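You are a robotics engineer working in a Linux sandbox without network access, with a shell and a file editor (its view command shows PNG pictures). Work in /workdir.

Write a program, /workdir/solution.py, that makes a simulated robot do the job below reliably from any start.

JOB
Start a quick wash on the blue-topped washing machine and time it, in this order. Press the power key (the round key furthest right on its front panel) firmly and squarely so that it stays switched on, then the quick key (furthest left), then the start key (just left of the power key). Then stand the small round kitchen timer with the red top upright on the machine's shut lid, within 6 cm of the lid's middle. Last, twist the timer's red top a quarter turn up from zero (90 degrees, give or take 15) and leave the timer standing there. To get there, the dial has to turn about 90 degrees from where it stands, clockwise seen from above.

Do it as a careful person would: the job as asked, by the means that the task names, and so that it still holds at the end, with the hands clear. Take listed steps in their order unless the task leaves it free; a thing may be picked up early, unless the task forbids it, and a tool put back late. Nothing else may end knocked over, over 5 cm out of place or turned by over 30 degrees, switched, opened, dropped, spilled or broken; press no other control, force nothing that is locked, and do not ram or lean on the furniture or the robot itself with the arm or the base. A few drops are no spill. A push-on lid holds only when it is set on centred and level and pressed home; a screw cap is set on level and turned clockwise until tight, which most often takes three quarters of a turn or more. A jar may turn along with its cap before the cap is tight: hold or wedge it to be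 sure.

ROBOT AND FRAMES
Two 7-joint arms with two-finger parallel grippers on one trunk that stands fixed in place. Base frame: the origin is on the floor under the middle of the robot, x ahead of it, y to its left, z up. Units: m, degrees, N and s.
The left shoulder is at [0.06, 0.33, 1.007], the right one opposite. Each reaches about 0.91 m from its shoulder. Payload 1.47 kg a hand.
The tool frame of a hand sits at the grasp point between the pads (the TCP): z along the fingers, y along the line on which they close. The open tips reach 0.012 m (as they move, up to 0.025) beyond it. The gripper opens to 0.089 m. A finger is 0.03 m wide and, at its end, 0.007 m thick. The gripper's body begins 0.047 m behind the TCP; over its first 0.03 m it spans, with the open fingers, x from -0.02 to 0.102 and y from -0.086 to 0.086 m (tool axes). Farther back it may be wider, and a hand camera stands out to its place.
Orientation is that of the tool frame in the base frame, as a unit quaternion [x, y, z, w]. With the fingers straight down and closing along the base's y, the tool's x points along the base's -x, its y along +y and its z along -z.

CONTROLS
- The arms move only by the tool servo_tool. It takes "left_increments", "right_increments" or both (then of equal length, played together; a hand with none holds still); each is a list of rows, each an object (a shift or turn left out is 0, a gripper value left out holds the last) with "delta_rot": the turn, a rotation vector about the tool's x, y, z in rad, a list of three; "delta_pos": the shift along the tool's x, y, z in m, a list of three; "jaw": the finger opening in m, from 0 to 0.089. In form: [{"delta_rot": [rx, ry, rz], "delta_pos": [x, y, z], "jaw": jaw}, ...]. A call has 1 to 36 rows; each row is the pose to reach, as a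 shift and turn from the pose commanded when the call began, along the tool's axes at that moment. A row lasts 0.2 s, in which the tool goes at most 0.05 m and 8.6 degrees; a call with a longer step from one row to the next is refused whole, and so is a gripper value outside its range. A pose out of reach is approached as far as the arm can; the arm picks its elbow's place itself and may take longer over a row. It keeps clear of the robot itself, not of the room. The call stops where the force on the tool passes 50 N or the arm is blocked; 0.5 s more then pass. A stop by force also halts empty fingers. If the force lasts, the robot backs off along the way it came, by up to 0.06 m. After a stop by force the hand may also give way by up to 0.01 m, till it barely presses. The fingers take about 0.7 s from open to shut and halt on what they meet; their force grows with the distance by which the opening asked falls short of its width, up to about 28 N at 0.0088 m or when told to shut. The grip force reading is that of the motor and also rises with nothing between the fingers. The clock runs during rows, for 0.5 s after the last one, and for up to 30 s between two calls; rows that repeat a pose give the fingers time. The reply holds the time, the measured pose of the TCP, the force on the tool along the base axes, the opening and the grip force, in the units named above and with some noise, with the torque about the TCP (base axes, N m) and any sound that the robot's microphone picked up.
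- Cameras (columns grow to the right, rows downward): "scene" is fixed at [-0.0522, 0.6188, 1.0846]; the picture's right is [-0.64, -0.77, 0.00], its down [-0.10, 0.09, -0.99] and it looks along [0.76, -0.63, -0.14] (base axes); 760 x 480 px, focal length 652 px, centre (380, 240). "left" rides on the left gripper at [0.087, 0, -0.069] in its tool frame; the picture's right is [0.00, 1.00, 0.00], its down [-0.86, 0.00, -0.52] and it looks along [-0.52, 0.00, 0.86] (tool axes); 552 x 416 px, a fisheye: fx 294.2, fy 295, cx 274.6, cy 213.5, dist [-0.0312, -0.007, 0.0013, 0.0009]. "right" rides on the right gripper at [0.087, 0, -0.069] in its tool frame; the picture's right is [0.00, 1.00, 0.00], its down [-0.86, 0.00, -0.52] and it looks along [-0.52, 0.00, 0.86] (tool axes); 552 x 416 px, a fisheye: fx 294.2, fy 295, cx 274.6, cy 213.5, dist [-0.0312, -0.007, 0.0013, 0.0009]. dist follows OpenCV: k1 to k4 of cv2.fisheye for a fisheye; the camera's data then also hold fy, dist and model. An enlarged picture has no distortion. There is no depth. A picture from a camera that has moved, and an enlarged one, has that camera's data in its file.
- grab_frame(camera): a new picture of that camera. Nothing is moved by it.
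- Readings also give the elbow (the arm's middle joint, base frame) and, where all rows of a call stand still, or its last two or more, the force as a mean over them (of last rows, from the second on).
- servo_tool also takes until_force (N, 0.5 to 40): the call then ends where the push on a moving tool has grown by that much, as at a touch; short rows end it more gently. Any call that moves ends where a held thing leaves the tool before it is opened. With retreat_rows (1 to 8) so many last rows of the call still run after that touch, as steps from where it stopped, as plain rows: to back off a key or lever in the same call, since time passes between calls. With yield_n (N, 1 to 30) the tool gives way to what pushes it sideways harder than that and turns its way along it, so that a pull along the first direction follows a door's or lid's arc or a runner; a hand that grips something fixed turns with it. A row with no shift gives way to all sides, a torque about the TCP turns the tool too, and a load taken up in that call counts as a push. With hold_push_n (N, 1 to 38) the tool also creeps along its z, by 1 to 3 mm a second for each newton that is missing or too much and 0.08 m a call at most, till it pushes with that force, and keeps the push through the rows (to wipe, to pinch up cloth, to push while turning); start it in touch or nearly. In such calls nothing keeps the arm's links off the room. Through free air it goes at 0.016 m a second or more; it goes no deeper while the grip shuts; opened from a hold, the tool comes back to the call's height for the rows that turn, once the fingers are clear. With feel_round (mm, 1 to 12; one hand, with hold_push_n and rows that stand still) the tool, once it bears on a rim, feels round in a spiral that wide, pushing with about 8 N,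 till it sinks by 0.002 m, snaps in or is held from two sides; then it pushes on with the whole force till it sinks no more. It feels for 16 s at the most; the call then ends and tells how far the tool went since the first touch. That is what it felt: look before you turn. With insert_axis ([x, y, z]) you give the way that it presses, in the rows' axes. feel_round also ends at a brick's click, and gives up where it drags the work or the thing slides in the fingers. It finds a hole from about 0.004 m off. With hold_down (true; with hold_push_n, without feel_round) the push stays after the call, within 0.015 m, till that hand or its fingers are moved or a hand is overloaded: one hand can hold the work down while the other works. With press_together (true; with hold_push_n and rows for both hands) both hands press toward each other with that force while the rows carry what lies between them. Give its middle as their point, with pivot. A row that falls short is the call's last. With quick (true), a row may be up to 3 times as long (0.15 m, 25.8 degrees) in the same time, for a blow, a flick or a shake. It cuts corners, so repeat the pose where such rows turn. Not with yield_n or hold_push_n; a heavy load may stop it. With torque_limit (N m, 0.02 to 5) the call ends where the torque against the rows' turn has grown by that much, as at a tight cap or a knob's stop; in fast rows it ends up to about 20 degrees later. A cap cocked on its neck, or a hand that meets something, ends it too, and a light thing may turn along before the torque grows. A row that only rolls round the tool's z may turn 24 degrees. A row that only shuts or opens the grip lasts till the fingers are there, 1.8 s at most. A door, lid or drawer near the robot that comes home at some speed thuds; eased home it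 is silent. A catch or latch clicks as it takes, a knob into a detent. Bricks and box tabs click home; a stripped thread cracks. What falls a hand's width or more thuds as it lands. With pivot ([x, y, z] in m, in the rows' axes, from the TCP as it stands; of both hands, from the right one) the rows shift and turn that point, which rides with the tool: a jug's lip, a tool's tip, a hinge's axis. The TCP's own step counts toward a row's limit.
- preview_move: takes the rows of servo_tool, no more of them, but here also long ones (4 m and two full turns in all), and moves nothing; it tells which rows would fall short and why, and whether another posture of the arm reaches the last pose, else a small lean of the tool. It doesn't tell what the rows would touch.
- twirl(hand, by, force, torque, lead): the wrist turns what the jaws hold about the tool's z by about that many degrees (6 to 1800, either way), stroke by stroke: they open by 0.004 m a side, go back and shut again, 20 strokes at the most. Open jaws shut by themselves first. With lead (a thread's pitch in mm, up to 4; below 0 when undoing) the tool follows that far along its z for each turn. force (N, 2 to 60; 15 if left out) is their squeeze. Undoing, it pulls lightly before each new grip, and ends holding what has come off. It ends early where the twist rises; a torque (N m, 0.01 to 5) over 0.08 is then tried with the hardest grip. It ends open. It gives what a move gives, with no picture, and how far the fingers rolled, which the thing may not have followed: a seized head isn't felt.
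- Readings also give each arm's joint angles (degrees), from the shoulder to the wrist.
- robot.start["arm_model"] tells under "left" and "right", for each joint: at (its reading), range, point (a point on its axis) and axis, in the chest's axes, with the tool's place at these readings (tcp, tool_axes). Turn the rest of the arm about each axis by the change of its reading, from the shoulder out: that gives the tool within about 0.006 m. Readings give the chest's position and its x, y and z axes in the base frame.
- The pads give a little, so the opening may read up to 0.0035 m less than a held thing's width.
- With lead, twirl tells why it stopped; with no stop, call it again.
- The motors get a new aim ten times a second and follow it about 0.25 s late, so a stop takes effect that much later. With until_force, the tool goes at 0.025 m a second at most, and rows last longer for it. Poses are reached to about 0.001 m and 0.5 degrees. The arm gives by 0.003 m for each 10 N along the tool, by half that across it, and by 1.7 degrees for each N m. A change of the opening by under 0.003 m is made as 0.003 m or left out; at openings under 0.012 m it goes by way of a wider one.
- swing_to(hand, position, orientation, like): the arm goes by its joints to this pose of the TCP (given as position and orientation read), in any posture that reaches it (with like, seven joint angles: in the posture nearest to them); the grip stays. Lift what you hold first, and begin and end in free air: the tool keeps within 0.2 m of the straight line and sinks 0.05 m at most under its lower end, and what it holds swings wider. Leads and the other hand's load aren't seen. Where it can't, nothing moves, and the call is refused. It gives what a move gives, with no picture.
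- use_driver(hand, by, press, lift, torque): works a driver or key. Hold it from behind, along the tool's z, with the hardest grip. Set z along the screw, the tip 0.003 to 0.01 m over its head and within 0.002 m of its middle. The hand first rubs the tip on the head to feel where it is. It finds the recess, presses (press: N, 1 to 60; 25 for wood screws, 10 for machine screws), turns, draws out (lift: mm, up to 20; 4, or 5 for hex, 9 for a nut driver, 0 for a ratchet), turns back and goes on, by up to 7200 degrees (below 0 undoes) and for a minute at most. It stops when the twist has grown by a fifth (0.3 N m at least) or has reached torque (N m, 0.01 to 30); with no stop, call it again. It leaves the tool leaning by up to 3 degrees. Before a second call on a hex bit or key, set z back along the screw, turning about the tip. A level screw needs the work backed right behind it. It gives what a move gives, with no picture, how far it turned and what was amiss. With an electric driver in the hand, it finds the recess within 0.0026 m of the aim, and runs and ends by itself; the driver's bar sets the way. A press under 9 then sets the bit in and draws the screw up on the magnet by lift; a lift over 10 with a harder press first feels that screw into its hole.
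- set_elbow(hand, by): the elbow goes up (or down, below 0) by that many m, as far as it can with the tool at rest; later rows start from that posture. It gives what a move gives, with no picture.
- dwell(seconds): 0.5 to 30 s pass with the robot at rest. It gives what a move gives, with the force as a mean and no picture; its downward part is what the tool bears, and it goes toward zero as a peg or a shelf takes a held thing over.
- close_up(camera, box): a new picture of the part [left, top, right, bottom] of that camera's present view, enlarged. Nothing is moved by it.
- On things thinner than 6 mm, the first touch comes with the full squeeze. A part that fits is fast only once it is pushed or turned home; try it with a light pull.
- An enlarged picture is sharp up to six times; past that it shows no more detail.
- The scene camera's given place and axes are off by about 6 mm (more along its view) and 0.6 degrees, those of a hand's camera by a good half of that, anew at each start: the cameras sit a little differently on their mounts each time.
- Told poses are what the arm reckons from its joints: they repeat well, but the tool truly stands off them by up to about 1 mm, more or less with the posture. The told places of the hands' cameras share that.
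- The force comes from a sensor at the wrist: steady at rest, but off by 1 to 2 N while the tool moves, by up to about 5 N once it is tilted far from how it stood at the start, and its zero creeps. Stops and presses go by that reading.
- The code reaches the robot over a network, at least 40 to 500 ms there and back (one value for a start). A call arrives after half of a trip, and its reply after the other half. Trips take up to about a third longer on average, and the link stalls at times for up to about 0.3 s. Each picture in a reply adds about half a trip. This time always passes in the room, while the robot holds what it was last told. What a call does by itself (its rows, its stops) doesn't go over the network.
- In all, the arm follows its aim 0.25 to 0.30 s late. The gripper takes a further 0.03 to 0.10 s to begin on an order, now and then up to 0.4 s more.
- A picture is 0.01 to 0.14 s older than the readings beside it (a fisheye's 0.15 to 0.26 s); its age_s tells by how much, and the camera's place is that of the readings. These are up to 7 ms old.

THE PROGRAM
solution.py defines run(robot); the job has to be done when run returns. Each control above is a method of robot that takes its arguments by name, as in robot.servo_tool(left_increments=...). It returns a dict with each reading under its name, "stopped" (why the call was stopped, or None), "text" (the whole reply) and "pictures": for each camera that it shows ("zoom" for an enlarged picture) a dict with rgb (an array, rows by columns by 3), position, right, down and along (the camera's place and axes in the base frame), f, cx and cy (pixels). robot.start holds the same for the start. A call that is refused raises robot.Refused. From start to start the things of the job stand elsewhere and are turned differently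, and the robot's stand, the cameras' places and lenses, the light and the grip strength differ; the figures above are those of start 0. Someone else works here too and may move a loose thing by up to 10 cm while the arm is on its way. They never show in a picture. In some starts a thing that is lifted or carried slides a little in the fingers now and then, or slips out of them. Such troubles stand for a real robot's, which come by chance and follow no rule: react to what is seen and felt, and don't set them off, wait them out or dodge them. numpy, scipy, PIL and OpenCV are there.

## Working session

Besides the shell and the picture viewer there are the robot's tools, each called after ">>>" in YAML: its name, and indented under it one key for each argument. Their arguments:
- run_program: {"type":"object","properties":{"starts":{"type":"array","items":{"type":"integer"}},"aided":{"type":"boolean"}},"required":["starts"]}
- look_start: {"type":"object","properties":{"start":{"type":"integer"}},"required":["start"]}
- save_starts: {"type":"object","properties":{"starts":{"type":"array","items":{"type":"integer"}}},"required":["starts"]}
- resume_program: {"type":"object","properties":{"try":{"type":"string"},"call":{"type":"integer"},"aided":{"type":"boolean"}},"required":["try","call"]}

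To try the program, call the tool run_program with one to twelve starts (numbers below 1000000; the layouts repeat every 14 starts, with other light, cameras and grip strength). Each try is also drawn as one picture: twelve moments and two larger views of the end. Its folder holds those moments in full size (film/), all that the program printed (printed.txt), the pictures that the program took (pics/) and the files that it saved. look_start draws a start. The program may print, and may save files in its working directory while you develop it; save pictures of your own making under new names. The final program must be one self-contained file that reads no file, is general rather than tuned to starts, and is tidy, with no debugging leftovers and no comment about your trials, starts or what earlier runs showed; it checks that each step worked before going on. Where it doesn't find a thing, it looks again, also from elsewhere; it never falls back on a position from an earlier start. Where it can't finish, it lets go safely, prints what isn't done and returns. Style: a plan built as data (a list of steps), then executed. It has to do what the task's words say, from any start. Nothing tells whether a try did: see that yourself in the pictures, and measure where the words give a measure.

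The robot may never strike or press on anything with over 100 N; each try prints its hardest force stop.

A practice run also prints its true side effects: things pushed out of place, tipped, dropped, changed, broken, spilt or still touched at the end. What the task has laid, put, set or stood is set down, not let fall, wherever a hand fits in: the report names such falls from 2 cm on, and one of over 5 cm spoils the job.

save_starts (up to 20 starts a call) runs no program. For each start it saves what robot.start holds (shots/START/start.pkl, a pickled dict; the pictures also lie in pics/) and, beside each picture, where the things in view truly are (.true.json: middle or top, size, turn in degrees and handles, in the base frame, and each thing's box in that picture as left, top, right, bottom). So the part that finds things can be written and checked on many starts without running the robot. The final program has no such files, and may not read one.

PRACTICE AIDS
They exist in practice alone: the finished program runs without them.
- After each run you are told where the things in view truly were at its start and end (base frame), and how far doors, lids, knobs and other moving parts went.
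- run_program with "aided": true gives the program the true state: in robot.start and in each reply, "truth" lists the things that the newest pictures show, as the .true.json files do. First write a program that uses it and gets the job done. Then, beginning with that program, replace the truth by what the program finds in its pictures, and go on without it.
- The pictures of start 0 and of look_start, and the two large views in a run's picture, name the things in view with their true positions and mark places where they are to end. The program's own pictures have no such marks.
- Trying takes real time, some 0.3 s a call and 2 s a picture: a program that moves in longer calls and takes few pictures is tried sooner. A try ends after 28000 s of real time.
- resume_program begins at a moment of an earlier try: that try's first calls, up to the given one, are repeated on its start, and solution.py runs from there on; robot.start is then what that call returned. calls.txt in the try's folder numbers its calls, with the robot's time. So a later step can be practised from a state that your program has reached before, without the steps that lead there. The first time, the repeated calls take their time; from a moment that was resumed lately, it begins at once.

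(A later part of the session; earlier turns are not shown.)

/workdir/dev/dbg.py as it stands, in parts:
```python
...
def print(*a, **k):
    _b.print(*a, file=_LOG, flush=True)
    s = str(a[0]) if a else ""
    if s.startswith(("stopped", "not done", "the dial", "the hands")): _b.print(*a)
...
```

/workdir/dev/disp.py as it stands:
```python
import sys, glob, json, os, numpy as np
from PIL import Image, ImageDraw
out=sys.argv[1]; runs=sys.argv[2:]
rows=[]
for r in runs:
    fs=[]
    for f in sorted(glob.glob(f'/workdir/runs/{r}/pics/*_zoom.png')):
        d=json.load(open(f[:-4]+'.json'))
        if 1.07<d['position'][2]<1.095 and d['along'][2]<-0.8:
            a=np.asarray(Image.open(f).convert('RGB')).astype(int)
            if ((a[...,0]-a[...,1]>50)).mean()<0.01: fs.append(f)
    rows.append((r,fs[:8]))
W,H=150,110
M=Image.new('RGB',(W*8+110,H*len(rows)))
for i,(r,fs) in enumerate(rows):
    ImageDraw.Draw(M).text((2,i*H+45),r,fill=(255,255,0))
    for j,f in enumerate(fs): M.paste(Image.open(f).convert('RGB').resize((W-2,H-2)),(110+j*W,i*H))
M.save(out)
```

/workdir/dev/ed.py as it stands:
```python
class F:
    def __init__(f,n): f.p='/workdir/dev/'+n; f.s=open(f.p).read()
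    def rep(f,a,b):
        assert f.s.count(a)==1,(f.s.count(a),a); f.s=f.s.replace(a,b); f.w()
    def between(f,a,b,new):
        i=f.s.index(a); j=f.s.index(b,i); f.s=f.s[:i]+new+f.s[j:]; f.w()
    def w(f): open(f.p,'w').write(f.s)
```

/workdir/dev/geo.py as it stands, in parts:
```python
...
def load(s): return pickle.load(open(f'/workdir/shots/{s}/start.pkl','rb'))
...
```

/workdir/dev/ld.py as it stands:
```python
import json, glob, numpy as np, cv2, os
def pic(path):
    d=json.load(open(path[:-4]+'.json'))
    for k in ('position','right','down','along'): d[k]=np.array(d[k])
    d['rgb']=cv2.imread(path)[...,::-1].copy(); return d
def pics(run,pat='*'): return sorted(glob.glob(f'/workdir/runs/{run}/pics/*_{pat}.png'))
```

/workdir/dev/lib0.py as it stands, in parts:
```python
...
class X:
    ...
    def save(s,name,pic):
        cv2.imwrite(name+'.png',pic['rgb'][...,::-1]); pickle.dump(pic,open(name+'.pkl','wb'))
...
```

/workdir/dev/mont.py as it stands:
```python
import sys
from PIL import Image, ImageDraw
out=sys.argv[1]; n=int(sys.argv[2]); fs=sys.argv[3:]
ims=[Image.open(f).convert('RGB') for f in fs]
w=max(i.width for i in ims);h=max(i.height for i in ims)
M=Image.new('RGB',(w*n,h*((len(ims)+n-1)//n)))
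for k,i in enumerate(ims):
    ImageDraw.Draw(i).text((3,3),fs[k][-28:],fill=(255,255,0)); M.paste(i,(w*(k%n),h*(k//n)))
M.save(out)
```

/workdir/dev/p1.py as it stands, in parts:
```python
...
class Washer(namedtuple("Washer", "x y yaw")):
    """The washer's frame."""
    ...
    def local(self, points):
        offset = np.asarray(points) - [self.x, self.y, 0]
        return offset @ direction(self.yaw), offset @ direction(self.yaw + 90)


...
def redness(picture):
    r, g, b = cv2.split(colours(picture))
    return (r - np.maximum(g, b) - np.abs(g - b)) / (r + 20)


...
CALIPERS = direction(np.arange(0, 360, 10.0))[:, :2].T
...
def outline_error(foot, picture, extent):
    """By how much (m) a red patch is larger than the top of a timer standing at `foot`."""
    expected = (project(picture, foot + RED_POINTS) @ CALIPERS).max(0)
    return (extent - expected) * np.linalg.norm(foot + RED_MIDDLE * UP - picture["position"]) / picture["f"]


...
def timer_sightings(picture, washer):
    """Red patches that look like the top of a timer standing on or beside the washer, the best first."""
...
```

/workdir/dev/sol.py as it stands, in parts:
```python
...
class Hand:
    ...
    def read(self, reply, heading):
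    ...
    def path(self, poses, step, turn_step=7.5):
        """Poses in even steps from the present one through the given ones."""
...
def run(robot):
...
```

>>> run_program:
  starts: [11305,12720,14135,15550,16965,18380,19795]

```text
start 11305: the program ran to its end; ended at 323 s after 230 calls; force stops 0; side effects: none; picture: runs/024_start11305/film.png
truly, at the start (base frame, m): washer power key middle [0.492, -0.251, 0.865], slid to -0.0 (shut 0.0, open 0.002); washer quick key middle [0.453, 0.047, 0.865], slid to -0.0 (shut 0.0, open 0.002); washer start key middle [0.481, -0.166, 0.865], slid to -0.0 (shut 0.0, open 0.002); kitchen timer middle [0.715, 0.277, 0.87], turned 79.0 degrees; washing machine middle [0.677, -0.075, 0.446], turned -83.0 degrees; dial middle [0.715, 0.277, 0.901], turned to 0.0 degrees (shut 0.0, open 355.0)
truly, at the end (base frame, m): washer power key middle [0.492, -0.251, 0.865], slid to -0.0 (shut 0.0, open 0.002); washer quick key middle [0.453, 0.047, 0.865], slid to -0.0 (shut 0.0, open 0.002); washer start key middle [0.481, -0.166, 0.865], slid to -0.0 (shut 0.0, open 0.002); kitchen timer middle [0.684, -0.076, 0.897], turned 1.0 degrees; washing machine middle [0.677, -0.075, 0.446], turned -83.0 degrees; dial middle [0.684, -0.076, 0.928], turned to 84.4 degrees (shut 0.0, open 355.0); leftovers bowl middle [0.667, 0.398, 0.885], turned -87.0 degrees; prawn cracker packet middle [0.702, 0.524, 1.281], turned -165.0 degrees; ladle middle [0.747, 0.438, 1.038], turned -83.0 degrees; sweets packet middle [0.779, 0.417, 1.247], turned -83.0 degrees
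truly, parts that move: washer power key slides from 0 (shut) to 2 (open) mm: -0 at the start, -0 to -0 on the way, -0 at the end; washer quick key slides from 0 (shut) to 2 (open) mm: -0 at the start, -0 to -0 on the way, -0 at the end; washer start key slides from 0 (shut) to 2 (open) mm: -0 at the start, -0 to -0 on the way, -0 at the end; dial turns from 0 (shut) to 355 (open) degrees: 0 at the start, 0 to 86.1 on the way, 84.4 at the end; washer lid turns from 0 (shut) to 92 (open) degrees: -0 at the start, -0 to -0 on the way, -0 at the end; washer drum turns from 0 (shut) to 360 (open) degrees: 1030 at the start, 1030 to 1030 on the way, 1030 at the end
done: find the washer
done: press the power key
done: press the quick key
done: press the start key
done: stand the timer on the lid
the dial reads 84 degrees
done: wind the timer a quarter turn
done: take the hands clear

start 12720: the program ran to its end; ended at 225 s after 161 calls; force stops 0; side effects: none; picture: runs/024_start12720/film.png
truly, at the start (base frame, m): washer power key middle [0.242, -0.525, 0.865], slid to -0.0 (shut 0.0, open 0.002); washer quick key middle [0.425, -0.287, 0.865], slid to -0.0 (shut 0.0, open 0.002); washer start key middle [0.294, -0.458, 0.865], slid to -0.0 (shut 0.0, open 0.002); kitchen timer middle [0.786, -0.328, 0.87], turned -36.0 degrees; washing machine middle [0.497, -0.532, 0.446], turned -128.0 degrees; dial middle [0.786, -0.328, 0.901], turned to 0.0 degrees (shut 0.0, open 355.0)
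truly, at the end (base frame, m): washer power key middle [0.242, -0.525, 0.865], slid to -0.0 (shut 0.0, open 0.002); washer quick key middle [0.425, -0.287, 0.865], slid to -0.0 (shut 0.0, open 0.002); washer start key middle [0.294, -0.458, 0.865], slid to -0.0 (shut 0.0, open 0.002); kitchen timer middle [0.498, -0.539, 0.897], turned -76.0 degrees; washing machine middle [0.497, -0.532, 0.446], turned -128.0 degrees; dial middle [0.498, -0.539, 0.928], turned to 88.6 degrees (shut 0.0, open 355.0); washer lid middle [0.515, -0.546, 0.873], turned to -0.0 degrees (shut 0.0, open 92.0)
truly, parts that move: washer power key slides from 0 (shut) to 2 (open) mm: -0 at the start, -0 to -0 on the way, -0 at the end; washer quick key slides from 0 (shut) to 2 (open) mm: -0 at the start, -0 to -0 on the way, -0 at the end; washer start key slides from 0 (shut) to 2 (open) mm: -0 at the start, -0 to -0 on the way, -0 at the end; dial turns from 0 (shut) to 355 (open) degrees: 0 at the start, 0 to 90.2 on the way, 88.6 at the end; washer lid turns from 0 (shut) to 92 (open) degrees: -0 at the start, -0 to -0 on the way, -0 at the end; washer drum turns from 0 (shut) to 360 (open) degrees: 1119.1 at the start, 1119.1 to 1119.1 on the way, 1119.1 at the end
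done: find the washer
done: press the power key
done: press the quick key
done: press the start key
done: stand the timer on the lid
the dial reads 88 degrees
done: wind the timer a quarter turn
done: take the hands clear

start 14135: the program ran to its end; ended at 237 s after 196 calls; force stops 0; side effects: none; picture: runs/024_start14135/film.png
truly, at the start (base frame, m): washer power key middle [0.542, -0.251, 0.865], slid to -0.0 (shut 0.0, open 0.002); washer quick key middle [0.503, 0.047, 0.865], slid to -0.0 (shut 0.0, open 0.002); washer start key middle [0.531, -0.166, 0.865], slid to -0.0 (shut 0.0, open 0.002); kitchen timer middle [0.773, 0.265, 0.87], turned -158.0 degrees; washing machine middle [0.727, -0.075, 0.446], turned -83.0 degrees; dial middle [0.773, 0.265, 0.901], turned to 0.0 degrees (shut 0.0, open 355.0)
truly, at the end (base frame, m): washer power key middle [0.542, -0.251, 0.865], slid to -0.0 (shut 0.0, open 0.002); washer quick key middle [0.503, 0.047, 0.865], slid to -0.0 (shut 0.0, open 0.002); washer start key middle [0.531, -0.166, 0.865], slid to -0.0 (shut 0.0, open 0.002); kitchen timer middle [0.733, -0.076, 0.897], turned -156.0 degrees; washing machine middle [0.727, -0.075, 0.446], turned -83.0 degrees; dial middle [0.733, -0.076, 0.928], turned to 88.5 degrees (shut 0.0, open 355.0); leftovers bowl middle [0.717, 0.397, 0.885], turned -87.0 degrees; prawn cracker packet middle [0.752, 0.524, 1.281], turned -165.0 degrees
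truly, parts that move: washer power key slides from 0 (shut) to 2 (open) mm: -0 at the start, -0 to -0 on the way, -0 at the end; washer quick key slides from 0 (shut) to 2 (open) mm: -0 at the start, -0 to -0 on the way, -0 at the end; washer start key slides from 0 (shut) to 2 (open) mm: -0 at the start, -0 to -0 on the way, -0 at the end; dial turns from 0 (shut) to 355 (open) degrees: 0 at the start, 0 to 89.9 on the way, 88.5 at the end; washer lid turns from 0 (shut) to 92 (open) degrees: -0 at the start, -0 to -0 on the way, -0 at the end; washer drum turns from 0 (shut) to 360 (open) degrees: 1235.7 at the start, 1235.7 to 1235.7 on the way, 1235.7 at the end
done: find the washer
done: press the power key
done: press the quick key
done: press the start key
done: stand the timer on the lid
the dial reads 89 degrees
done: wind the timer a quarter turn
done: take the hands clear

start 15550: the program ran to its end; ended at 189 s after 152 calls; force stops 0; side effects: none; picture: runs/024_start15550/film.png
truly, at the start (base frame, m): washer power key middle [0.542, -0.251, 0.865], slid to -0.0 (shut 0.0, open 0.002); washer quick key middle [0.503, 0.047, 0.865], slid to -0.0 (shut 0.0, open 0.002); washer start key middle [0.531, -0.166, 0.865], slid to -0.0 (shut 0.0, open 0.002); kitchen timer middle [0.773, 0.252, 0.87], turned -156.0 degrees; washing machine middle [0.727, -0.075, 0.446], turned -83.0 degrees; dial middle [0.773, 0.252, 0.901], turned to 0.0 degrees (shut 0.0, open 355.0)
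truly, at the end (base frame, m): washer power key middle [0.542, -0.251, 0.865], slid to -0.0 (shut 0.0, open 0.002); washer quick key middle [0.503, 0.047, 0.865], slid to -0.0 (shut 0.0, open 0.002); washer start key middle [0.531, -0.166, 0.865], slid to -0.0 (shut 0.0, open 0.002); kitchen timer middle [0.733, -0.08, 0.897], turned -152.0 degrees; washing machine middle [0.727, -0.075, 0.446], turned -83.0 degrees; dial middle [0.733, -0.08, 0.928], turned to 92.2 degrees (shut 0.0, open 355.0); leftovers bowl middle [0.717, 0.397, 0.885], turned -87.0 degrees; prawn cracker packet middle [0.752, 0.524, 1.281], turned -165.0 degrees
truly, parts that move: washer power key slides from 0 (shut) to 2 (open) mm: -0 at the start, -0 to -0 on the way, -0 at the end; washer quick key slides from 0 (shut) to 2 (open) mm: -0 at the start, -0 to -0 on the way, -0 at the end; washer start key slides from 0 (shut) to 2 (open) mm: -0 at the start, -0 to -0 on the way, -0 at the end; dial turns from 0 (shut) to 355 (open) degrees: 0 at the start, 0 to 93.5 on the way, 92.2 at the end; washer lid turns from 0 (shut) to 92 (open) degrees: -0 at the start, -0 to -0 on the way, -0 at the end; washer drum turns from 0 (shut) to 360 (open) degrees: 1219.9 at the start, 1219.9 to 1219.9 on the way, 1219.9 at the end
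done: find the washer
done: press the power key
done: press the quick key
done: press the start key
done: stand the timer on the lid
the dial reads 92 degrees
done: wind the timer a quarter turn
done: take the hands clear

start 16965: the program ran to its end; ended at 285 s after 172 calls; force stops 0; side effects: none; picture: runs/024_start16965/film.png
truly, at the start (base frame, m): washer power key middle [0.492, -0.251, 0.865], slid to -0.0 (shut 0.0, open 0.002); washer quick key middle [0.453, 0.047, 0.865], slid to -0.0 (shut 0.0, open 0.002); washer start key middle [0.481, -0.166, 0.865], slid to -0.0 (shut 0.0, open 0.002); kitchen timer middle [0.634, 0.258, 0.87], turned 70.0 degrees; washing machine middle [0.677, -0.075, 0.446], turned -83.0 degrees; dial middle [0.634, 0.258, 0.901], turned to 0.0 degrees (shut 0.0, open 355.0); washer lid middle [0.7, -0.072, 0.873], turned to -0.0 degrees (shut 0.0, open 92.0)
truly, at the end (base frame, m): washer power key middle [0.492, -0.251, 0.865], slid to -0.0 (shut 0.0, open 0.002); washer quick key middle [0.453, 0.047, 0.865], slid to -0.0 (shut 0.0, open 0.002); washer start key middle [0.481, -0.166, 0.865], slid to -0.0 (shut 0.0, open 0.002); kitchen timer middle [0.68, -0.077, 0.897], turned 46.0 degrees; washing machine middle [0.677, -0.075, 0.446], turned -83.0 degrees; dial middle [0.68, -0.077, 0.928], turned to 90.4 degrees (shut 0.0, open 355.0); fried fish piece middle [0.645, 0.398, 0.884], turned -90.0 degrees; leftovers bowl middle [0.667, 0.397, 0.885], turned -87.0 degrees; prawn cracker packet middle [0.702, 0.524, 1.281], turned -165.0 degrees; fried fish piece middle [0.668, 0.398, 0.873], turned -91.0 degrees; fried fish piece middle [0.687, 0.398, 0.885], turned -92.0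 degrees; ladle middle [0.747, 0.438, 1.038], turned -83.0 degrees; sweets packet middle [0.779, 0.417, 1.247], turned -83.0 degrees; pebble tile middle [0.714, 0.354, 0.848], turned -84.0 degrees
truly, parts that move: washer power key slides from 0 (shut) to 2 (open) mm: -0 at the start, -0 to -0 on the way, -0 at the end; washer quick key slides from 0 (shut) to 2 (open) mm: -0 at the start, -0 to -0 on the way, -0 at the end; washer start key slides from 0 (shut) to 2 (open) mm: -0 at the start, -0 to -0 on the way, -0 at the end; dial turns from 0 (shut) to 355 (open) degrees: 0 at the start, 0 to 92 on the way, 90.4 at the end; washer lid turns from 0 (shut) to 92 (open) degrees: -0 at the start, -0 to -0 on the way, -0 at the end; washer drum turns from 0 (shut) to 360 (open) degrees: 1124.3 at the start, 1124.3 to 1124.3 on the way, 1124.3 at the end
done: find the washer
done: press the power key
done: press the quick key
done: press the start key
done: stand the timer on the lid
the dial reads 90 degrees
done: wind the timer a quarter turn
done: take the hands clear

start 18380: the program ran to its end; ended at 220 s after 149 calls; force stops 0; side effects: none; picture: runs/024_start18380/film.png
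truly, at the start (base frame, m): washer power key middle [0.492, -0.3, 0.865], slid to -0.0 (shut 0.0, open 0.002); washer quick key middle [0.453, -0.003, 0.865], slid to -0.0 (shut 0.0, open 0.002); washer start key middle [0.481, -0.216, 0.865], slid to -0.0 (shut 0.0, open 0.002); kitchen timer middle [0.752, 0.193, 0.87], turned -160.0 degrees; washing machine middle [0.677, -0.125, 0.446], turned -83.0 degrees; dial middle [0.752, 0.193, 0.901], turned to 0.0 degrees (shut 0.0, open 355.0); washer lid middle [0.7, -0.122, 0.873], turned to -0.0 degrees (shut 0.0, open 92.0); fried fish piece middle [0.645, 0.348, 0.884], turned -90.0 degrees
truly, at the end (base frame, m): washer power key middle [0.492, -0.3, 0.865], slid to -0.0 (shut 0.0, open 0.002); washer quick key middle [0.453, -0.003, 0.865], slid to -0.0 (shut 0.0, open 0.002); washer start key middle [0.481, -0.216, 0.865], slid to -0.0 (shut 0.0, open 0.002); kitchen timer middle [0.68, -0.13, 0.897], turned 174.0 degrees; washing machine middle [0.677, -0.125, 0.446], turned -83.0 degrees; dial middle [0.68, -0.13, 0.928], turned to 91.7 degrees (shut 0.0, open 355.0); leftovers bowl middle [0.667, 0.348, 0.885], turned -87.0 degrees; ladle middle [0.747, 0.388, 1.038], turned -83.0 degrees; fried fish piece middle [0.687, 0.348, 0.885], turned -92.0 degrees; pebble tile middle [0.714, 0.304, 0.848], turned -84.0 degrees
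truly, parts that move: washer power key slides from 0 (shut) to 2 (open) mm: -0 at the start, -0 to -0 on the way, -0 at the end; washer quick key slides from 0 (shut) to 2 (open) mm: -0 at the start, -0 to -0 on the way, -0 at the end; washer start key slides from 0 (shut) to 2 (open) mm: -0 at the start, -0 to -0 on the way, -0 at the end; dial turns from 0 (shut) to 355 (open) degrees: 0 at the start, 0 to 93.3 on the way, 91.7 at the end; washer lid turns from 0 (shut) to 92 (open) degrees: -0 at the start, -0 to -0 on the way, -0 at the end; washer drum turns from 0 (shut) to 360 (open) degrees: 1047 at the start, 1047 to 1047 on the way, 1047 at the end
done: find the washer
done: press the power key
done: press the quick key
done: press the start key
done: stand the timer on the lid
the dial reads 91 degrees
done: wind the timer a quarter turn
done: take the hands clear

start 19795: the program ran to its end; ended at 242 s after 189 calls; force stops 0; side effects: none; picture: runs/024_start19795/film.png
truly, at the start (base frame, m): washer power key middle [0.492, -0.301, 0.865], slid to -0.0 (shut 0.0, open 0.002); washer quick key middle [0.453, -0.003, 0.865], slid to -0.0 (shut 0.0, open 0.002); washer start key middle [0.481, -0.216, 0.865], slid to -0.0 (shut 0.0, open 0.002); kitchen timer middle [0.742, 0.199, 0.87], turned -171.0 degrees; washing machine middle [0.677, -0.125, 0.446], turned -83.0 degrees; dial middle [0.742, 0.199, 0.901], turned to 0.0 degrees (shut 0.0, open 355.0)
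truly, at the end (base frame, m): washer power key middle [0.492, -0.301, 0.865], slid to -0.0 (shut 0.0, open 0.002); washer quick key middle [0.453, -0.003, 0.865], slid to -0.0 (shut 0.0, open 0.002); washer start key middle [0.481, -0.216, 0.865], slid to -0.0 (shut 0.0, open 0.002); kitchen timer middle [0.679, -0.13, 0.897], turned 179.0 degrees; washing machine middle [0.677, -0.125, 0.446], turned -83.0 degrees; dial middle [0.679, -0.13, 0.928], turned to 91.4 degrees (shut 0.0, open 355.0); prawn cracker packet middle [0.702, 0.474, 1.281], turned -165.0 degrees; leftovers bowl middle [0.667, 0.348, 0.885], turned -87.0 degrees; ladle middle [0.747, 0.388, 1.038], turned -83.0 degrees; sweets packet middle [0.779, 0.367, 1.247], turned -83.0 degrees; bamboo basket middle [0.757, 0.556, 1.249], turned -83.0 degrees; pebble tile middle [0.714, 0.304, 0.848], turned -84.0 degrees
truly, parts that move: washer power key slides from 0 (shut) to 2 (open) mm: -0 at the start, -0 to -0 on the way, -0 at the end; washer quick key slides from 0 (shut) to 2 (open) mm: -0 at the start, -0 to -0 on the way, -0 at the end; washer start key slides from 0 (shut) to 2 (open) mm: -0 at the start, -0 to -0 on the way, -0 at the end; dial turns from 0 (shut) to 355 (open) degrees: 0 at the start, 0 to 93 on the way, 91.4 at the end; washer lid turns from 0 (shut) to 92 (open) degrees: -0 at the start, -0 to -0 on the way, -0 at the end; washer drum turns from 0 (shut) to 360 (open) degrees: 1083.7 at the start, 1083.7 to 1083.7 on the way, 1083.7 at the end
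done: find the washer
done: press the power key
done: press the quick key
done: press the start key
done: stand the timer on the lid
the dial reads 92 degrees
done: wind the timer a quarter turn
done: take the hands clear
```

```bash
cd /workdir/dev && python3 disp.py /tmp/d.png $(ls ../runs | grep ^024_) && cat > track.py <<'E'
from ld import *
import sys
from multiprocessing import Pool
exec(open('p1.py').read())
def washer(s):
    for f in glob.glob(f'/workdir/shots/{s%14}/pics/*.true.json'):
        d=json.load(open(f)); d=d if isinstance(d,list) else d.get('things',d)
        for t in d:
            if t['name']=='washing machine': return Washer(t['centre'][0],t['centre'][1],7.46 if s%14 not in (1,2,4,8) else -37.5)
def one(r):
    W=washer(int(r.split('start')[-1])); calls=[l.split() for l in open(f'/workdir/runs/{r}/calls.txt') if l[0].isdigit()]
    out=[]; last=None
    for f in pics(r,'zoom'):
        p=pic(f); S=timer_sightings(p,W)
        if not S: continue
        g=S[0]; reach=np.linalg.norm(g.foot-p['position'])
        if reach>0.35: continue
        n=int(os.path.basename(f)[:3]); uv=np.array(W.local(g.foot))
        if last is None or np.linalg.norm(uv-last)>0.015 or g.misfit>0.0008:
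            out.append(f"#{n}({uv[0]:.2f},{uv[1]:.2f},m{g.misfit*1000:.1f})")
        last=uv
        if reach<0.175:
            k=0; 
            while n+k<len(calls) and calls[n+k][-1] in('servo_tool',): k+=1
            out.append(f"[g#{n}:{k}mv {float(calls[n+k-1][1])-float(calls[n-1][1]):.0f}s]")
    return r+" "+" ".join(out)
with Pool() as P:
    for l in P.map(one,sys.argv[1:]): print(l)
E
python3 track.py $(ls ../runs | grep -E "^(019|022|024)_")
```

```text
multiprocessing.pool.RemoteTraceback: 
"""
Traceback (most recent call last):
  File "/workdir/dev/track.py", line 25, in one
    out.append(f"[g#{n}:{k}mv {float(calls[n+k-1][1])-float(calls[n-1][1]):.0f}s]")
                                     ~~~~~^^^^^^^
IndexError: list index out of range
"""

The above exception was the direct cause of the following exception:

Traceback (most recent call last):
  File "/workdir/dev/track.py", line 28, in <module>
    for l in P.map(one,sys.argv[1:]): print(l)
             ~~~~~^^^^^^^^^^^^^^^^^^
IndexError: list index out of range
```

View /tmp/d.png

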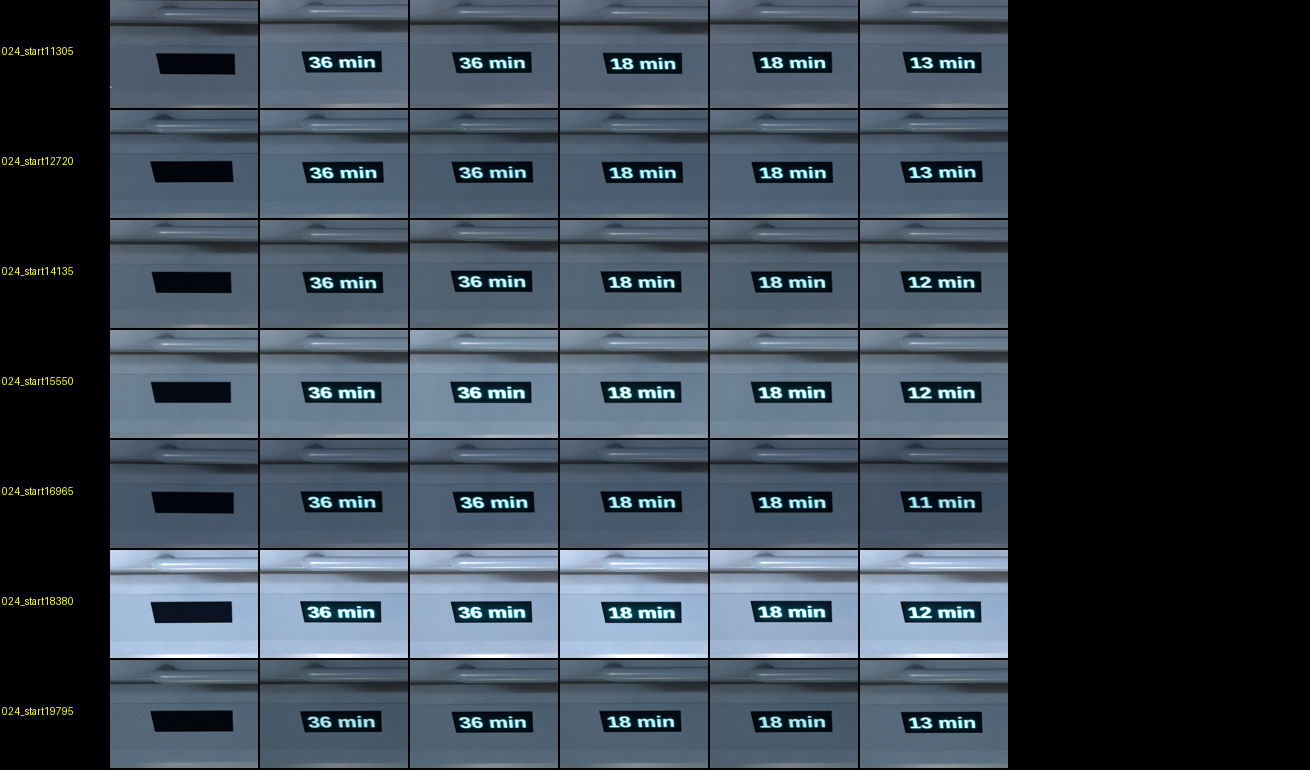

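View /workdir/runs/024_start11305/film.png

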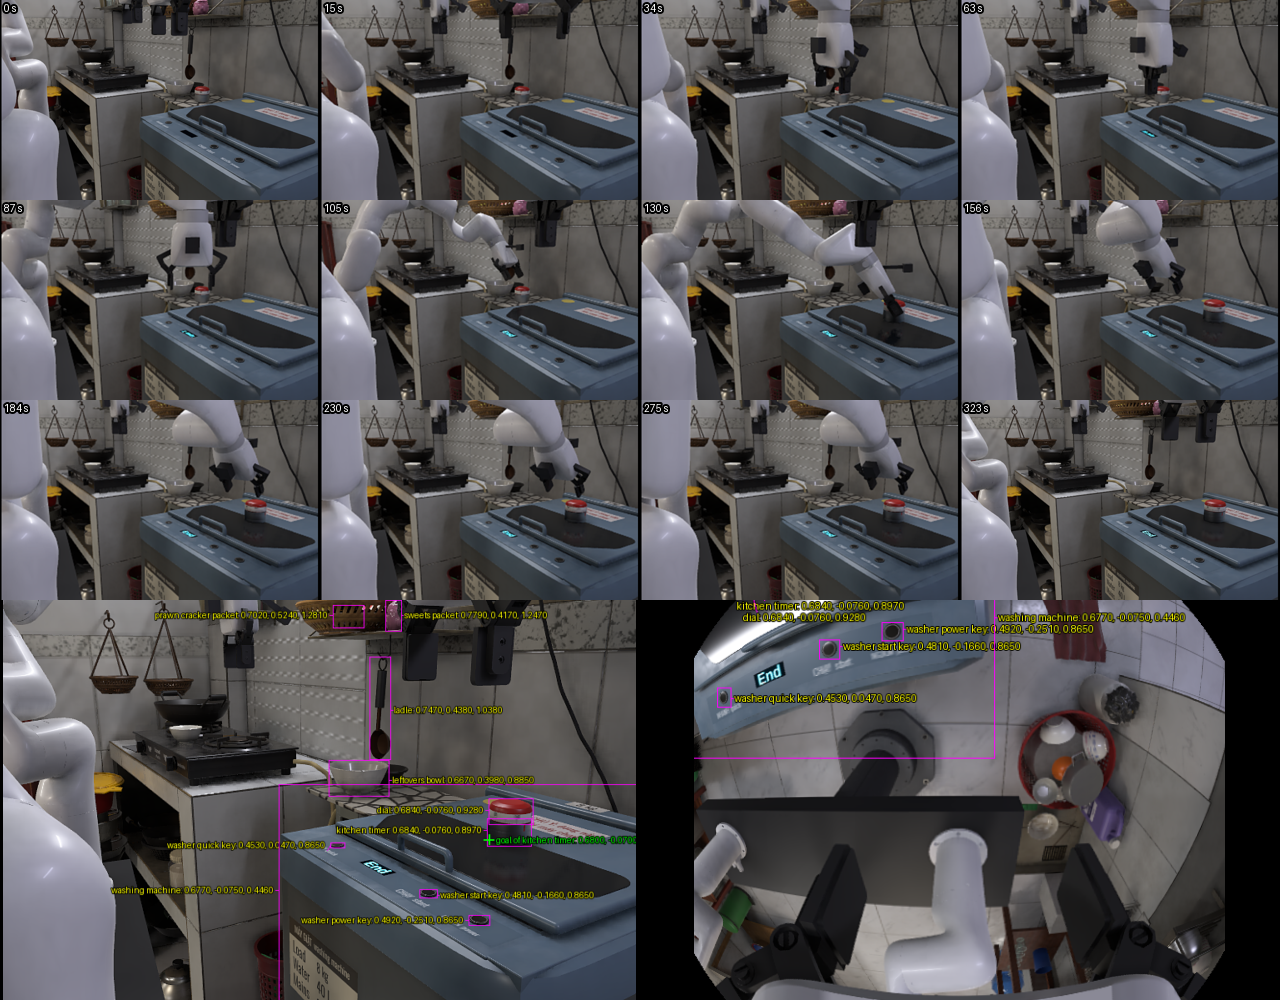

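```bash
cd /workdir/dev && for r in 024_start11305 019_start13; do wc -l < ../runs/$r/calls.txt; ls ../runs/$r/pics | tail -2 | tr '\n' ' '; tail -3 ../runs/$r/calls.txt | tr '\n' ';'; echo; done; ls ../runs/024_start11305; sed -n '84,100p' ../runs/022_start1400/calls.txt | tr '\n' ';'; echo; cat ../runs/022_start1400/pics/085_zoom.json | head -c 600
```

```text
230
262_zoom.json 262_zoom.png 228 319.1 s grab_frame;229 319.6 s close_up;230 323.1 s servo_tool;
148
172_zoom.json 172_zoom.png 146 192.4 s grab_frame;147 192.6 s close_up;148 196.5 s servo_tool;
calls.txt
film
film.png
pics
printed.txt
solution.py
84 124.9 s preview_move;85 126.6 s servo_tool;86 126.7 s grab_frame;87 126.8 s close_up;88 127.2 s preview_move;89 129.5 s servo_tool;90 129.6 s grab_frame;91 129.7 s close_up;92 130.1 s preview_move;93 132.8 s servo_tool;94 132.9 s grab_frame;95 133.0 s close_up;96 133.2 s preview_move;97 135.8 s servo_tool;98 135.9 s grab_frame;99 136.1 s close_up;100 136.6 s preview_move;
{"position": [0.7465, 0.29, 1.0026], "right": [0.7076, -0.7067, -0.0016], "down": [-0.7051, -0.7058, -0.0683], "along": [0.0472, 0.0494, -0.9977], "f": 332.2, "cx": 285.4, "cy": 149.3, "age_s": 0.237}
```

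```bash
cd /workdir/dev && python3 - <<'E'
s=open('track.py').read()
s=s.replace("    out=[]; last=None\n","    out=[]; last=None\n    idx=dict(zip(pics(r,'zoom'),[int(c[0]) for c in calls if c[-1]=='close_up']))\n")
s=s.replace("n=int(os.path.basename(f)[:3]);","n=idx[f];")
open('track.py','w').write(s)
E
python3 track.py $(ls ../runs | grep -E "^(019|022|024)_")
```

```text
019_start13 #59(0.10,0.31,m0.2) [g#70:12mv 27s] #87(-0.00,0.01,m0.4) [g#103:8mv 13s] [g#128:10mv 15s]
019_start2 #52(0.15,0.34,m0.4) [g#63:7mv 20s] #75(0.00,0.00,m0.2) #96(0.04,-0.09,m0.2) [g#112:7mv 13s] #124(0.01,0.00,m0.3) [g#136:10mv 16s] [g#163:11mv 19s]
019_start23 #59(0.09,0.33,m0.3) [g#70:8mv 20s] #83(0.01,0.00,m0.3) [g#100:12mv 19s] [g#130:11mv 16s]
019_start3 #59(0.10,0.30,m0.2) [g#70:8mv 24s] #83(-0.00,-0.00,m0.4)
019_start8 #54(0.10,0.34,m0.4) [g#65:7mv 19s] #77(0.00,0.00,m0.4) [g#97:10mv 16s] [g#124:10mv 16s]
019_start9 #59(0.09,0.33,m0.3) [g#70:8mv 21s] #83(-0.00,0.01,m0.3) [g#100:9mv 14s] [g#127:11mv 16s]
022_start1400 #59(0.04,0.34,m0.2) [g#70:8mv 23s] #83(0.00,0.00,m0.4) [g#112:4mv 8s] [g#142:12mv 18s] [g#172:12mv 18s]
022_start2815 #52(0.16,0.33,m0.2) [g#68:7mv 19s] #80(0.01,-0.00,m0.3) [g#92:10mv 15s] [g#119:11mv 16s]
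022_start4230 #52(0.15,0.33,m0.3) [g#63:7mv 20s] #75(0.00,0.00,m0.3) [g#91:9mv 16s] [g#117:9mv 16s]
022_start5645 #59(0.11,0.31,m0.3) [g#70:8mv 24s] #83(0.00,-0.00,m0.4) [g#105:12mv 21s] [g#136:12mv 22s] [g#167:12mv 20s]
022_start7060 #52(0.05,0.35,m0.3) [g#63:7mv 18s] #75(0.01,-0.00,m0.3) #91(0.04,0.05,m0.2) [g#91:1mv 2s] [g#108:7mv 12s] #120(0.01,0.00,m0.3) #148(0.01,-0.00,m2.8) [g#148:4mv 8s] [g#177:9mv 14s] [g#203:7mv 11s]
022_start8475 #59(0.03,0.33,m0.2) [g#70:8mv 22s] #83(0.00,0.01,m0.3) [g#112:4mv 8s] [g#142:12mv 18s] [g#172:12mv 18s]
022_start9890 #59(0.05,0.34,m0.3) [g#70:8mv 21s] #83(0.01,-0.00,m0.3) [g#104:11mv 16s] [g#133:12mv 17s]
024_start11305 #59(0.08,0.34,m0.2) [g#70:8mv 24s] #83(0.01,-0.00,m0.3) #111(0.01,0.00,m0.8) [g#111:4mv 9s] [g#140:11mv 20s] #168(0.08,0.04,m0.2) [g#168:1mv 2s] #174(0.08,0.03,m3.1) #185(0.08,0.03,m2.6) [g#185:7mv 13s] #197(0.01,0.00,m0.3) [g#209:11mv 20s]
024_start12720 #53(0.10,0.34,m0.3) [g#64:7mv 20s] #76(0.00,0.00,m0.3) [g#96:8mv 14s] [g#121:7mv 13s] [g#145:6mv 10s]
024_start14135 #59(0.09,0.33,m0.2) [g#70:8mv 22s] #83(0.01,-0.00,m0.3) #133(-0.05,0.05,m0.2) [g#149:7mv 12s] #161(0.01,0.00,m0.3)
024_start15550 #59(0.09,0.32,m0.2) [g#70:8mv 22s] #83(0.01,-0.00,m0.3) [g#100:12mv 18s] [g#130:12mv 16s]
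024_start16965 #59(0.00,0.33,m0.2) [g#70:4mv 8s] [g#90:8mv 24s] #103(0.00,0.00,m0.4) [g#123:11mv 20s] [g#151:11mv 22s]
024_start18380 #59(0.12,0.30,m0.2) [g#70:8mv 23s] #83(0.01,-0.00,m0.3) [g#99:12mv 21s] [g#128:11mv 18s]
024_start19795 #59(0.11,0.31,m0.2) [g#70:8mv 23s] #83(0.00,-0.01,m0.3) #99(0.05,0.04,m0.2) [g#99:1mv 2s] #105(0.05,0.04,m1.3) [g#116:7mv 12s] #128(0.00,-0.00,m0.3) [g#140:11mv 17s] [g#168:11mv 16s]
```

```bash
cd /workdir/dev && python3 - <<'E'
from ld import *
import subprocess
def at(r,n):
    calls=[l.split() for l in open(f'/workdir/runs/{r}/calls.txt')]
    idx=dict(zip([int(c[0]) for c in calls if c[-1]=='close_up'],pics(r,'zoom'))); return idx[n]
fs=[at('022_start7060',148),at('024_start11305',174),at('024_start11305',185),at('024_start19795',105),at('024_start16965',70),at('024_start16965',90)]
subprocess.run(['python3','mont.py','/tmp/m.png','3']+fs)
from PIL import Image
i=Image.open('/tmp/m.png'); i.thumbnail((1300,900)); i.save('/tmp/m.png')
E
sed -n '70,80p' ../runs/024_start16965/calls.txt | tr '\n' ';'
```

```text
70 125.7 s close_up;71 127.6 s servo_tool;72 130.0 s servo_tool;73 131.9 s servo_tool;74 133.6 s servo_tool;75 134.1 s preview_move;76 135.8 s servo_tool;77 137.1 s servo_tool;78 137.6 s grab_frame;79 138.3 s close_up;80 139.0 s grab_frame;
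```

View /tmp/m.png

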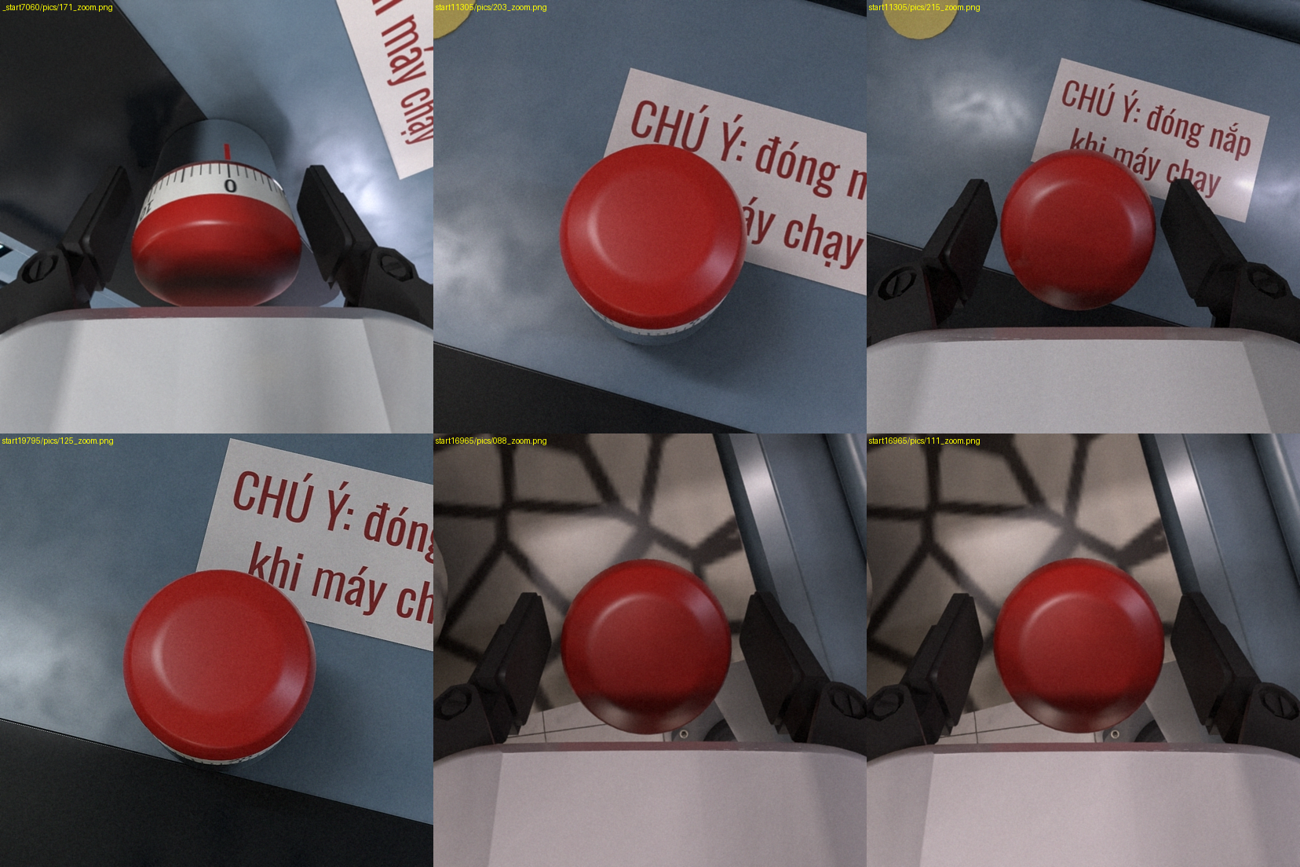

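```bash
cd /workdir/dev && cp p1.py p1_v1.py && cp p2.py p2_v1.py && python3 - <<'E'
from ed import F
a=F('p1.py')
a.between('def red_outlines(','def outline_error(','''def without_strokes(contour, shape):
    """The pixels of a patch, less the thin strokes of any lettering that touches it."""
    patch = cv2.drawContours(np.zeros(shape, np.uint8), [contour], -1, 1, cv2.FILLED)
    width = int(np.sqrt(cv2.contourArea(contour)) / 24) * 2 + 1
    disc = cv2.getStructuringElement(cv2.MORPH_ELLIPSE, (width, width))
    return np.argwhere(cv2.morphologyEx(patch, cv2.MORPH_OPEN, disc))[:, ::-1]


def red_outlines(picture):
    """Each red patch of a picture as (its middle, its extent in the CALIPERS directions)."""
    red = redness(picture)
    mask = cv2.morphologyEx((red > 0.27).astype(np.uint8), cv2.MORPH_OPEN, np.ones((3, 3)))
    for contour in cv2.findContours(mask, cv2.RETR_EXTERNAL, cv2.CHAIN_APPROX_NONE)[0]:
        area = cv2.contourArea(contour)
        if area < 25 or area < 0.4 * cv2.contourArea(cv2.convexHull(contour)):
            continue
        left, top, width, height = cv2.boundingRect(contour)
        if np.percentile(red[top:top + height, left:left + width], 80) > 0.42:
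            pixels = without_strokes(contour, mask.shape)
            if len(pixels):
                yield (pixels.min(0) + pixels.max(0)) / 2, (pixels @ CALIPERS).max(0) + 0.3


''')
E
cat > t7.py <<'E'
from ld import *
import time
from multiprocessing import Pool
cv2.setNumThreads(1)
A={};B={}
exec(open('p1_v1.py').read(),A); exec(open('p1.py').read(),B)
def washer(s):
    for f in glob.glob(f'/workdir/shots/{s%14}/pics/*.true.json'):
        d=json.load(open(f)); d=d if isinstance(d,list) else d.get('things',d)
        for t in d:
            if t['name']=='washing machine': return (t['centre'][0],t['centre'][1],7.46 if s%14 not in (1,2,4,8) else -37.5)
WS={s:washer(s) for s in range(14)}
def one(a):
    f,s=a; p=pic(f); o=[]
    for M in (A,B):
        t=time.process_time(); S=M['timer_sightings'](p,M['Washer'](*WS[s%14])); o.append(((S[0].foot,S[0].misfit,len(S)) if S else None,time.process_time()-t))
    return f,o
jobs=[]
for r in sorted(glob.glob('/workdir/runs/01[2349]_*')+glob.glob('/workdir/runs/02[24]_*')):
    s=int(r.split('start')[-1]); jobs+=[(f,s) for f in glob.glob(r+'/pics/*.png')]
print(len(jobs),flush=True)
D=[];T=[]
with Pool() as P:
    for f,((a,ta),(b,tb)) in P.imap(one,jobs,20):
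        T.append((ta,tb))
        if a and b: D.append(np.linalg.norm((a[0]-b[0])[:2]))
        if (a is None)!=(b is None) or a and (D[-1]>0.002 or max(a[1],b[1])>0.001 and 'zoom' in f or a[2]!=b[2]):
            print(f[14:],*[f"{np.round(x[0],3)} m{x[1]*1000:.1f} n{x[2]}" if x else None for x in (a,b)],flush=True)
print(len(D),np.percentile(D,[50,90,99])*1000,np.mean(T,0),np.max(T,0))
E
timeout 570 python3 t7.py | tail -50
```

```text
2276
012_start8/pics/005_zoom.png None [0.504 0.007 0.896] m2.6 n1
013_start13/pics/218_scene.png [ 0.698 -0.101  0.874] m0.5 n1 [ 0.701 -0.1    0.873] m0.4 n1
019_start8/pics/005_zoom.png None [0.504 0.007 0.896] m2.6 n1
022_start2815/pics/006_zoom.png [ 0.876 -0.345  0.829] m2.6 n1 [ 0.876 -0.345  0.829] m2.5 n1
022_start7060/pics/171_zoom.png [ 0.537 -0.571  0.88 ] m2.8 n1 [ 0.537 -0.571  0.88 ] m2.9 n1
024_start11305/pics/203_zoom.png [ 0.749 -0.032  0.896] m3.1 n1 [ 0.749 -0.031  0.886] m0.3 n1
024_start11305/pics/214_right.png [ 0.753 -0.03   0.89 ] m2.1 n1 [ 0.75  -0.031  0.886] m0.3 n1
024_start11305/pics/215_zoom.png [ 0.75  -0.031  0.886] m2.6 n1 [ 0.75  -0.031  0.886] m0.3 n1
024_start19795/pics/125_zoom.png [ 0.717 -0.075  0.878] m1.3 n1 [ 0.717 -0.075  0.878] m0.2 n1
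1661 [0.00832707 0.0570189  0.30781744] [0.05183263 0.06646288] [0.46929025 0.57695264]
```

```bash
cd /workdir/dev && ls ../runs/019_start8/pics | grep png | head -12 | tr '\n' ' '; python3 mont.py /tmp/m.png 2 $(ls ../runs/019_start8/pics/004_*.png) ../runs/019_start8/pics/005_zoom.png; cat ../runs/019_start8/pics/005_zoom.json; head -8 ../runs/019_start8/log.txt | cut -c1-160
```

```text
000_left.png 000_right.png 000_scene.png 001_left.png 002_right.png 003_scene.png 004_left.png 005_zoom.png 006_right.png 007_scene.png 008_zoom.png 018_right.png {"position": [0.3039, -0.013, 1.2401], "right": [-0.0003, 1.0, 0.0015], "down": [0.8555, -0.0006, 0.5177], "along": [0.5177, 0.0016, -0.8555], "f": 1625.7, "cx": 183.8, "cy": 212.1, "age_s": 0.242} search_washer((pic,pic,pic)) -> ((0.501,-0.530,-37.125),0.626) 
 sight_timer -> None TRUE [0.786, -0.328, 0.853] ptr 234.0 tilt 0 dial 0.0
 sight_timer -> None TRUE [0.786, -0.328, 0.853] ptr 234.0 tilt 0 dial 0.0
 sight_timer -> S([0.7924, -0.3348, 0.8484],0.33) TRUE [0.786, -0.328, 0.853] ptr 234.0 tilt 0 dial 0.0 err [ 6.4 -6.8 -4.6]
done: find the washer
  #9 t8.3 l n22   at[0.3822, 0.2726, 1.1508] F[0.1, -0.1, -0.4] T0.0 w0.0888/0.0 q[8, -27, 2, 112, 1, 95, -21] 
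  #10 t10.2 l n6   at[0.3797, 0.3305, 1.1474] F[0.0, 0.0, -0.2] T0.0 w0.0888/0.0 q[-1, -28, 0, 114, 0, 94, 0] 
  #11 t15.3 r n22   at[0.3283, -0.3964, 1.1534] F[-0.2, 0.1, 0.0] T0.01 w0.0888/0.0 q[-38, -37, 14, 117, 9, 99, 5] 
```

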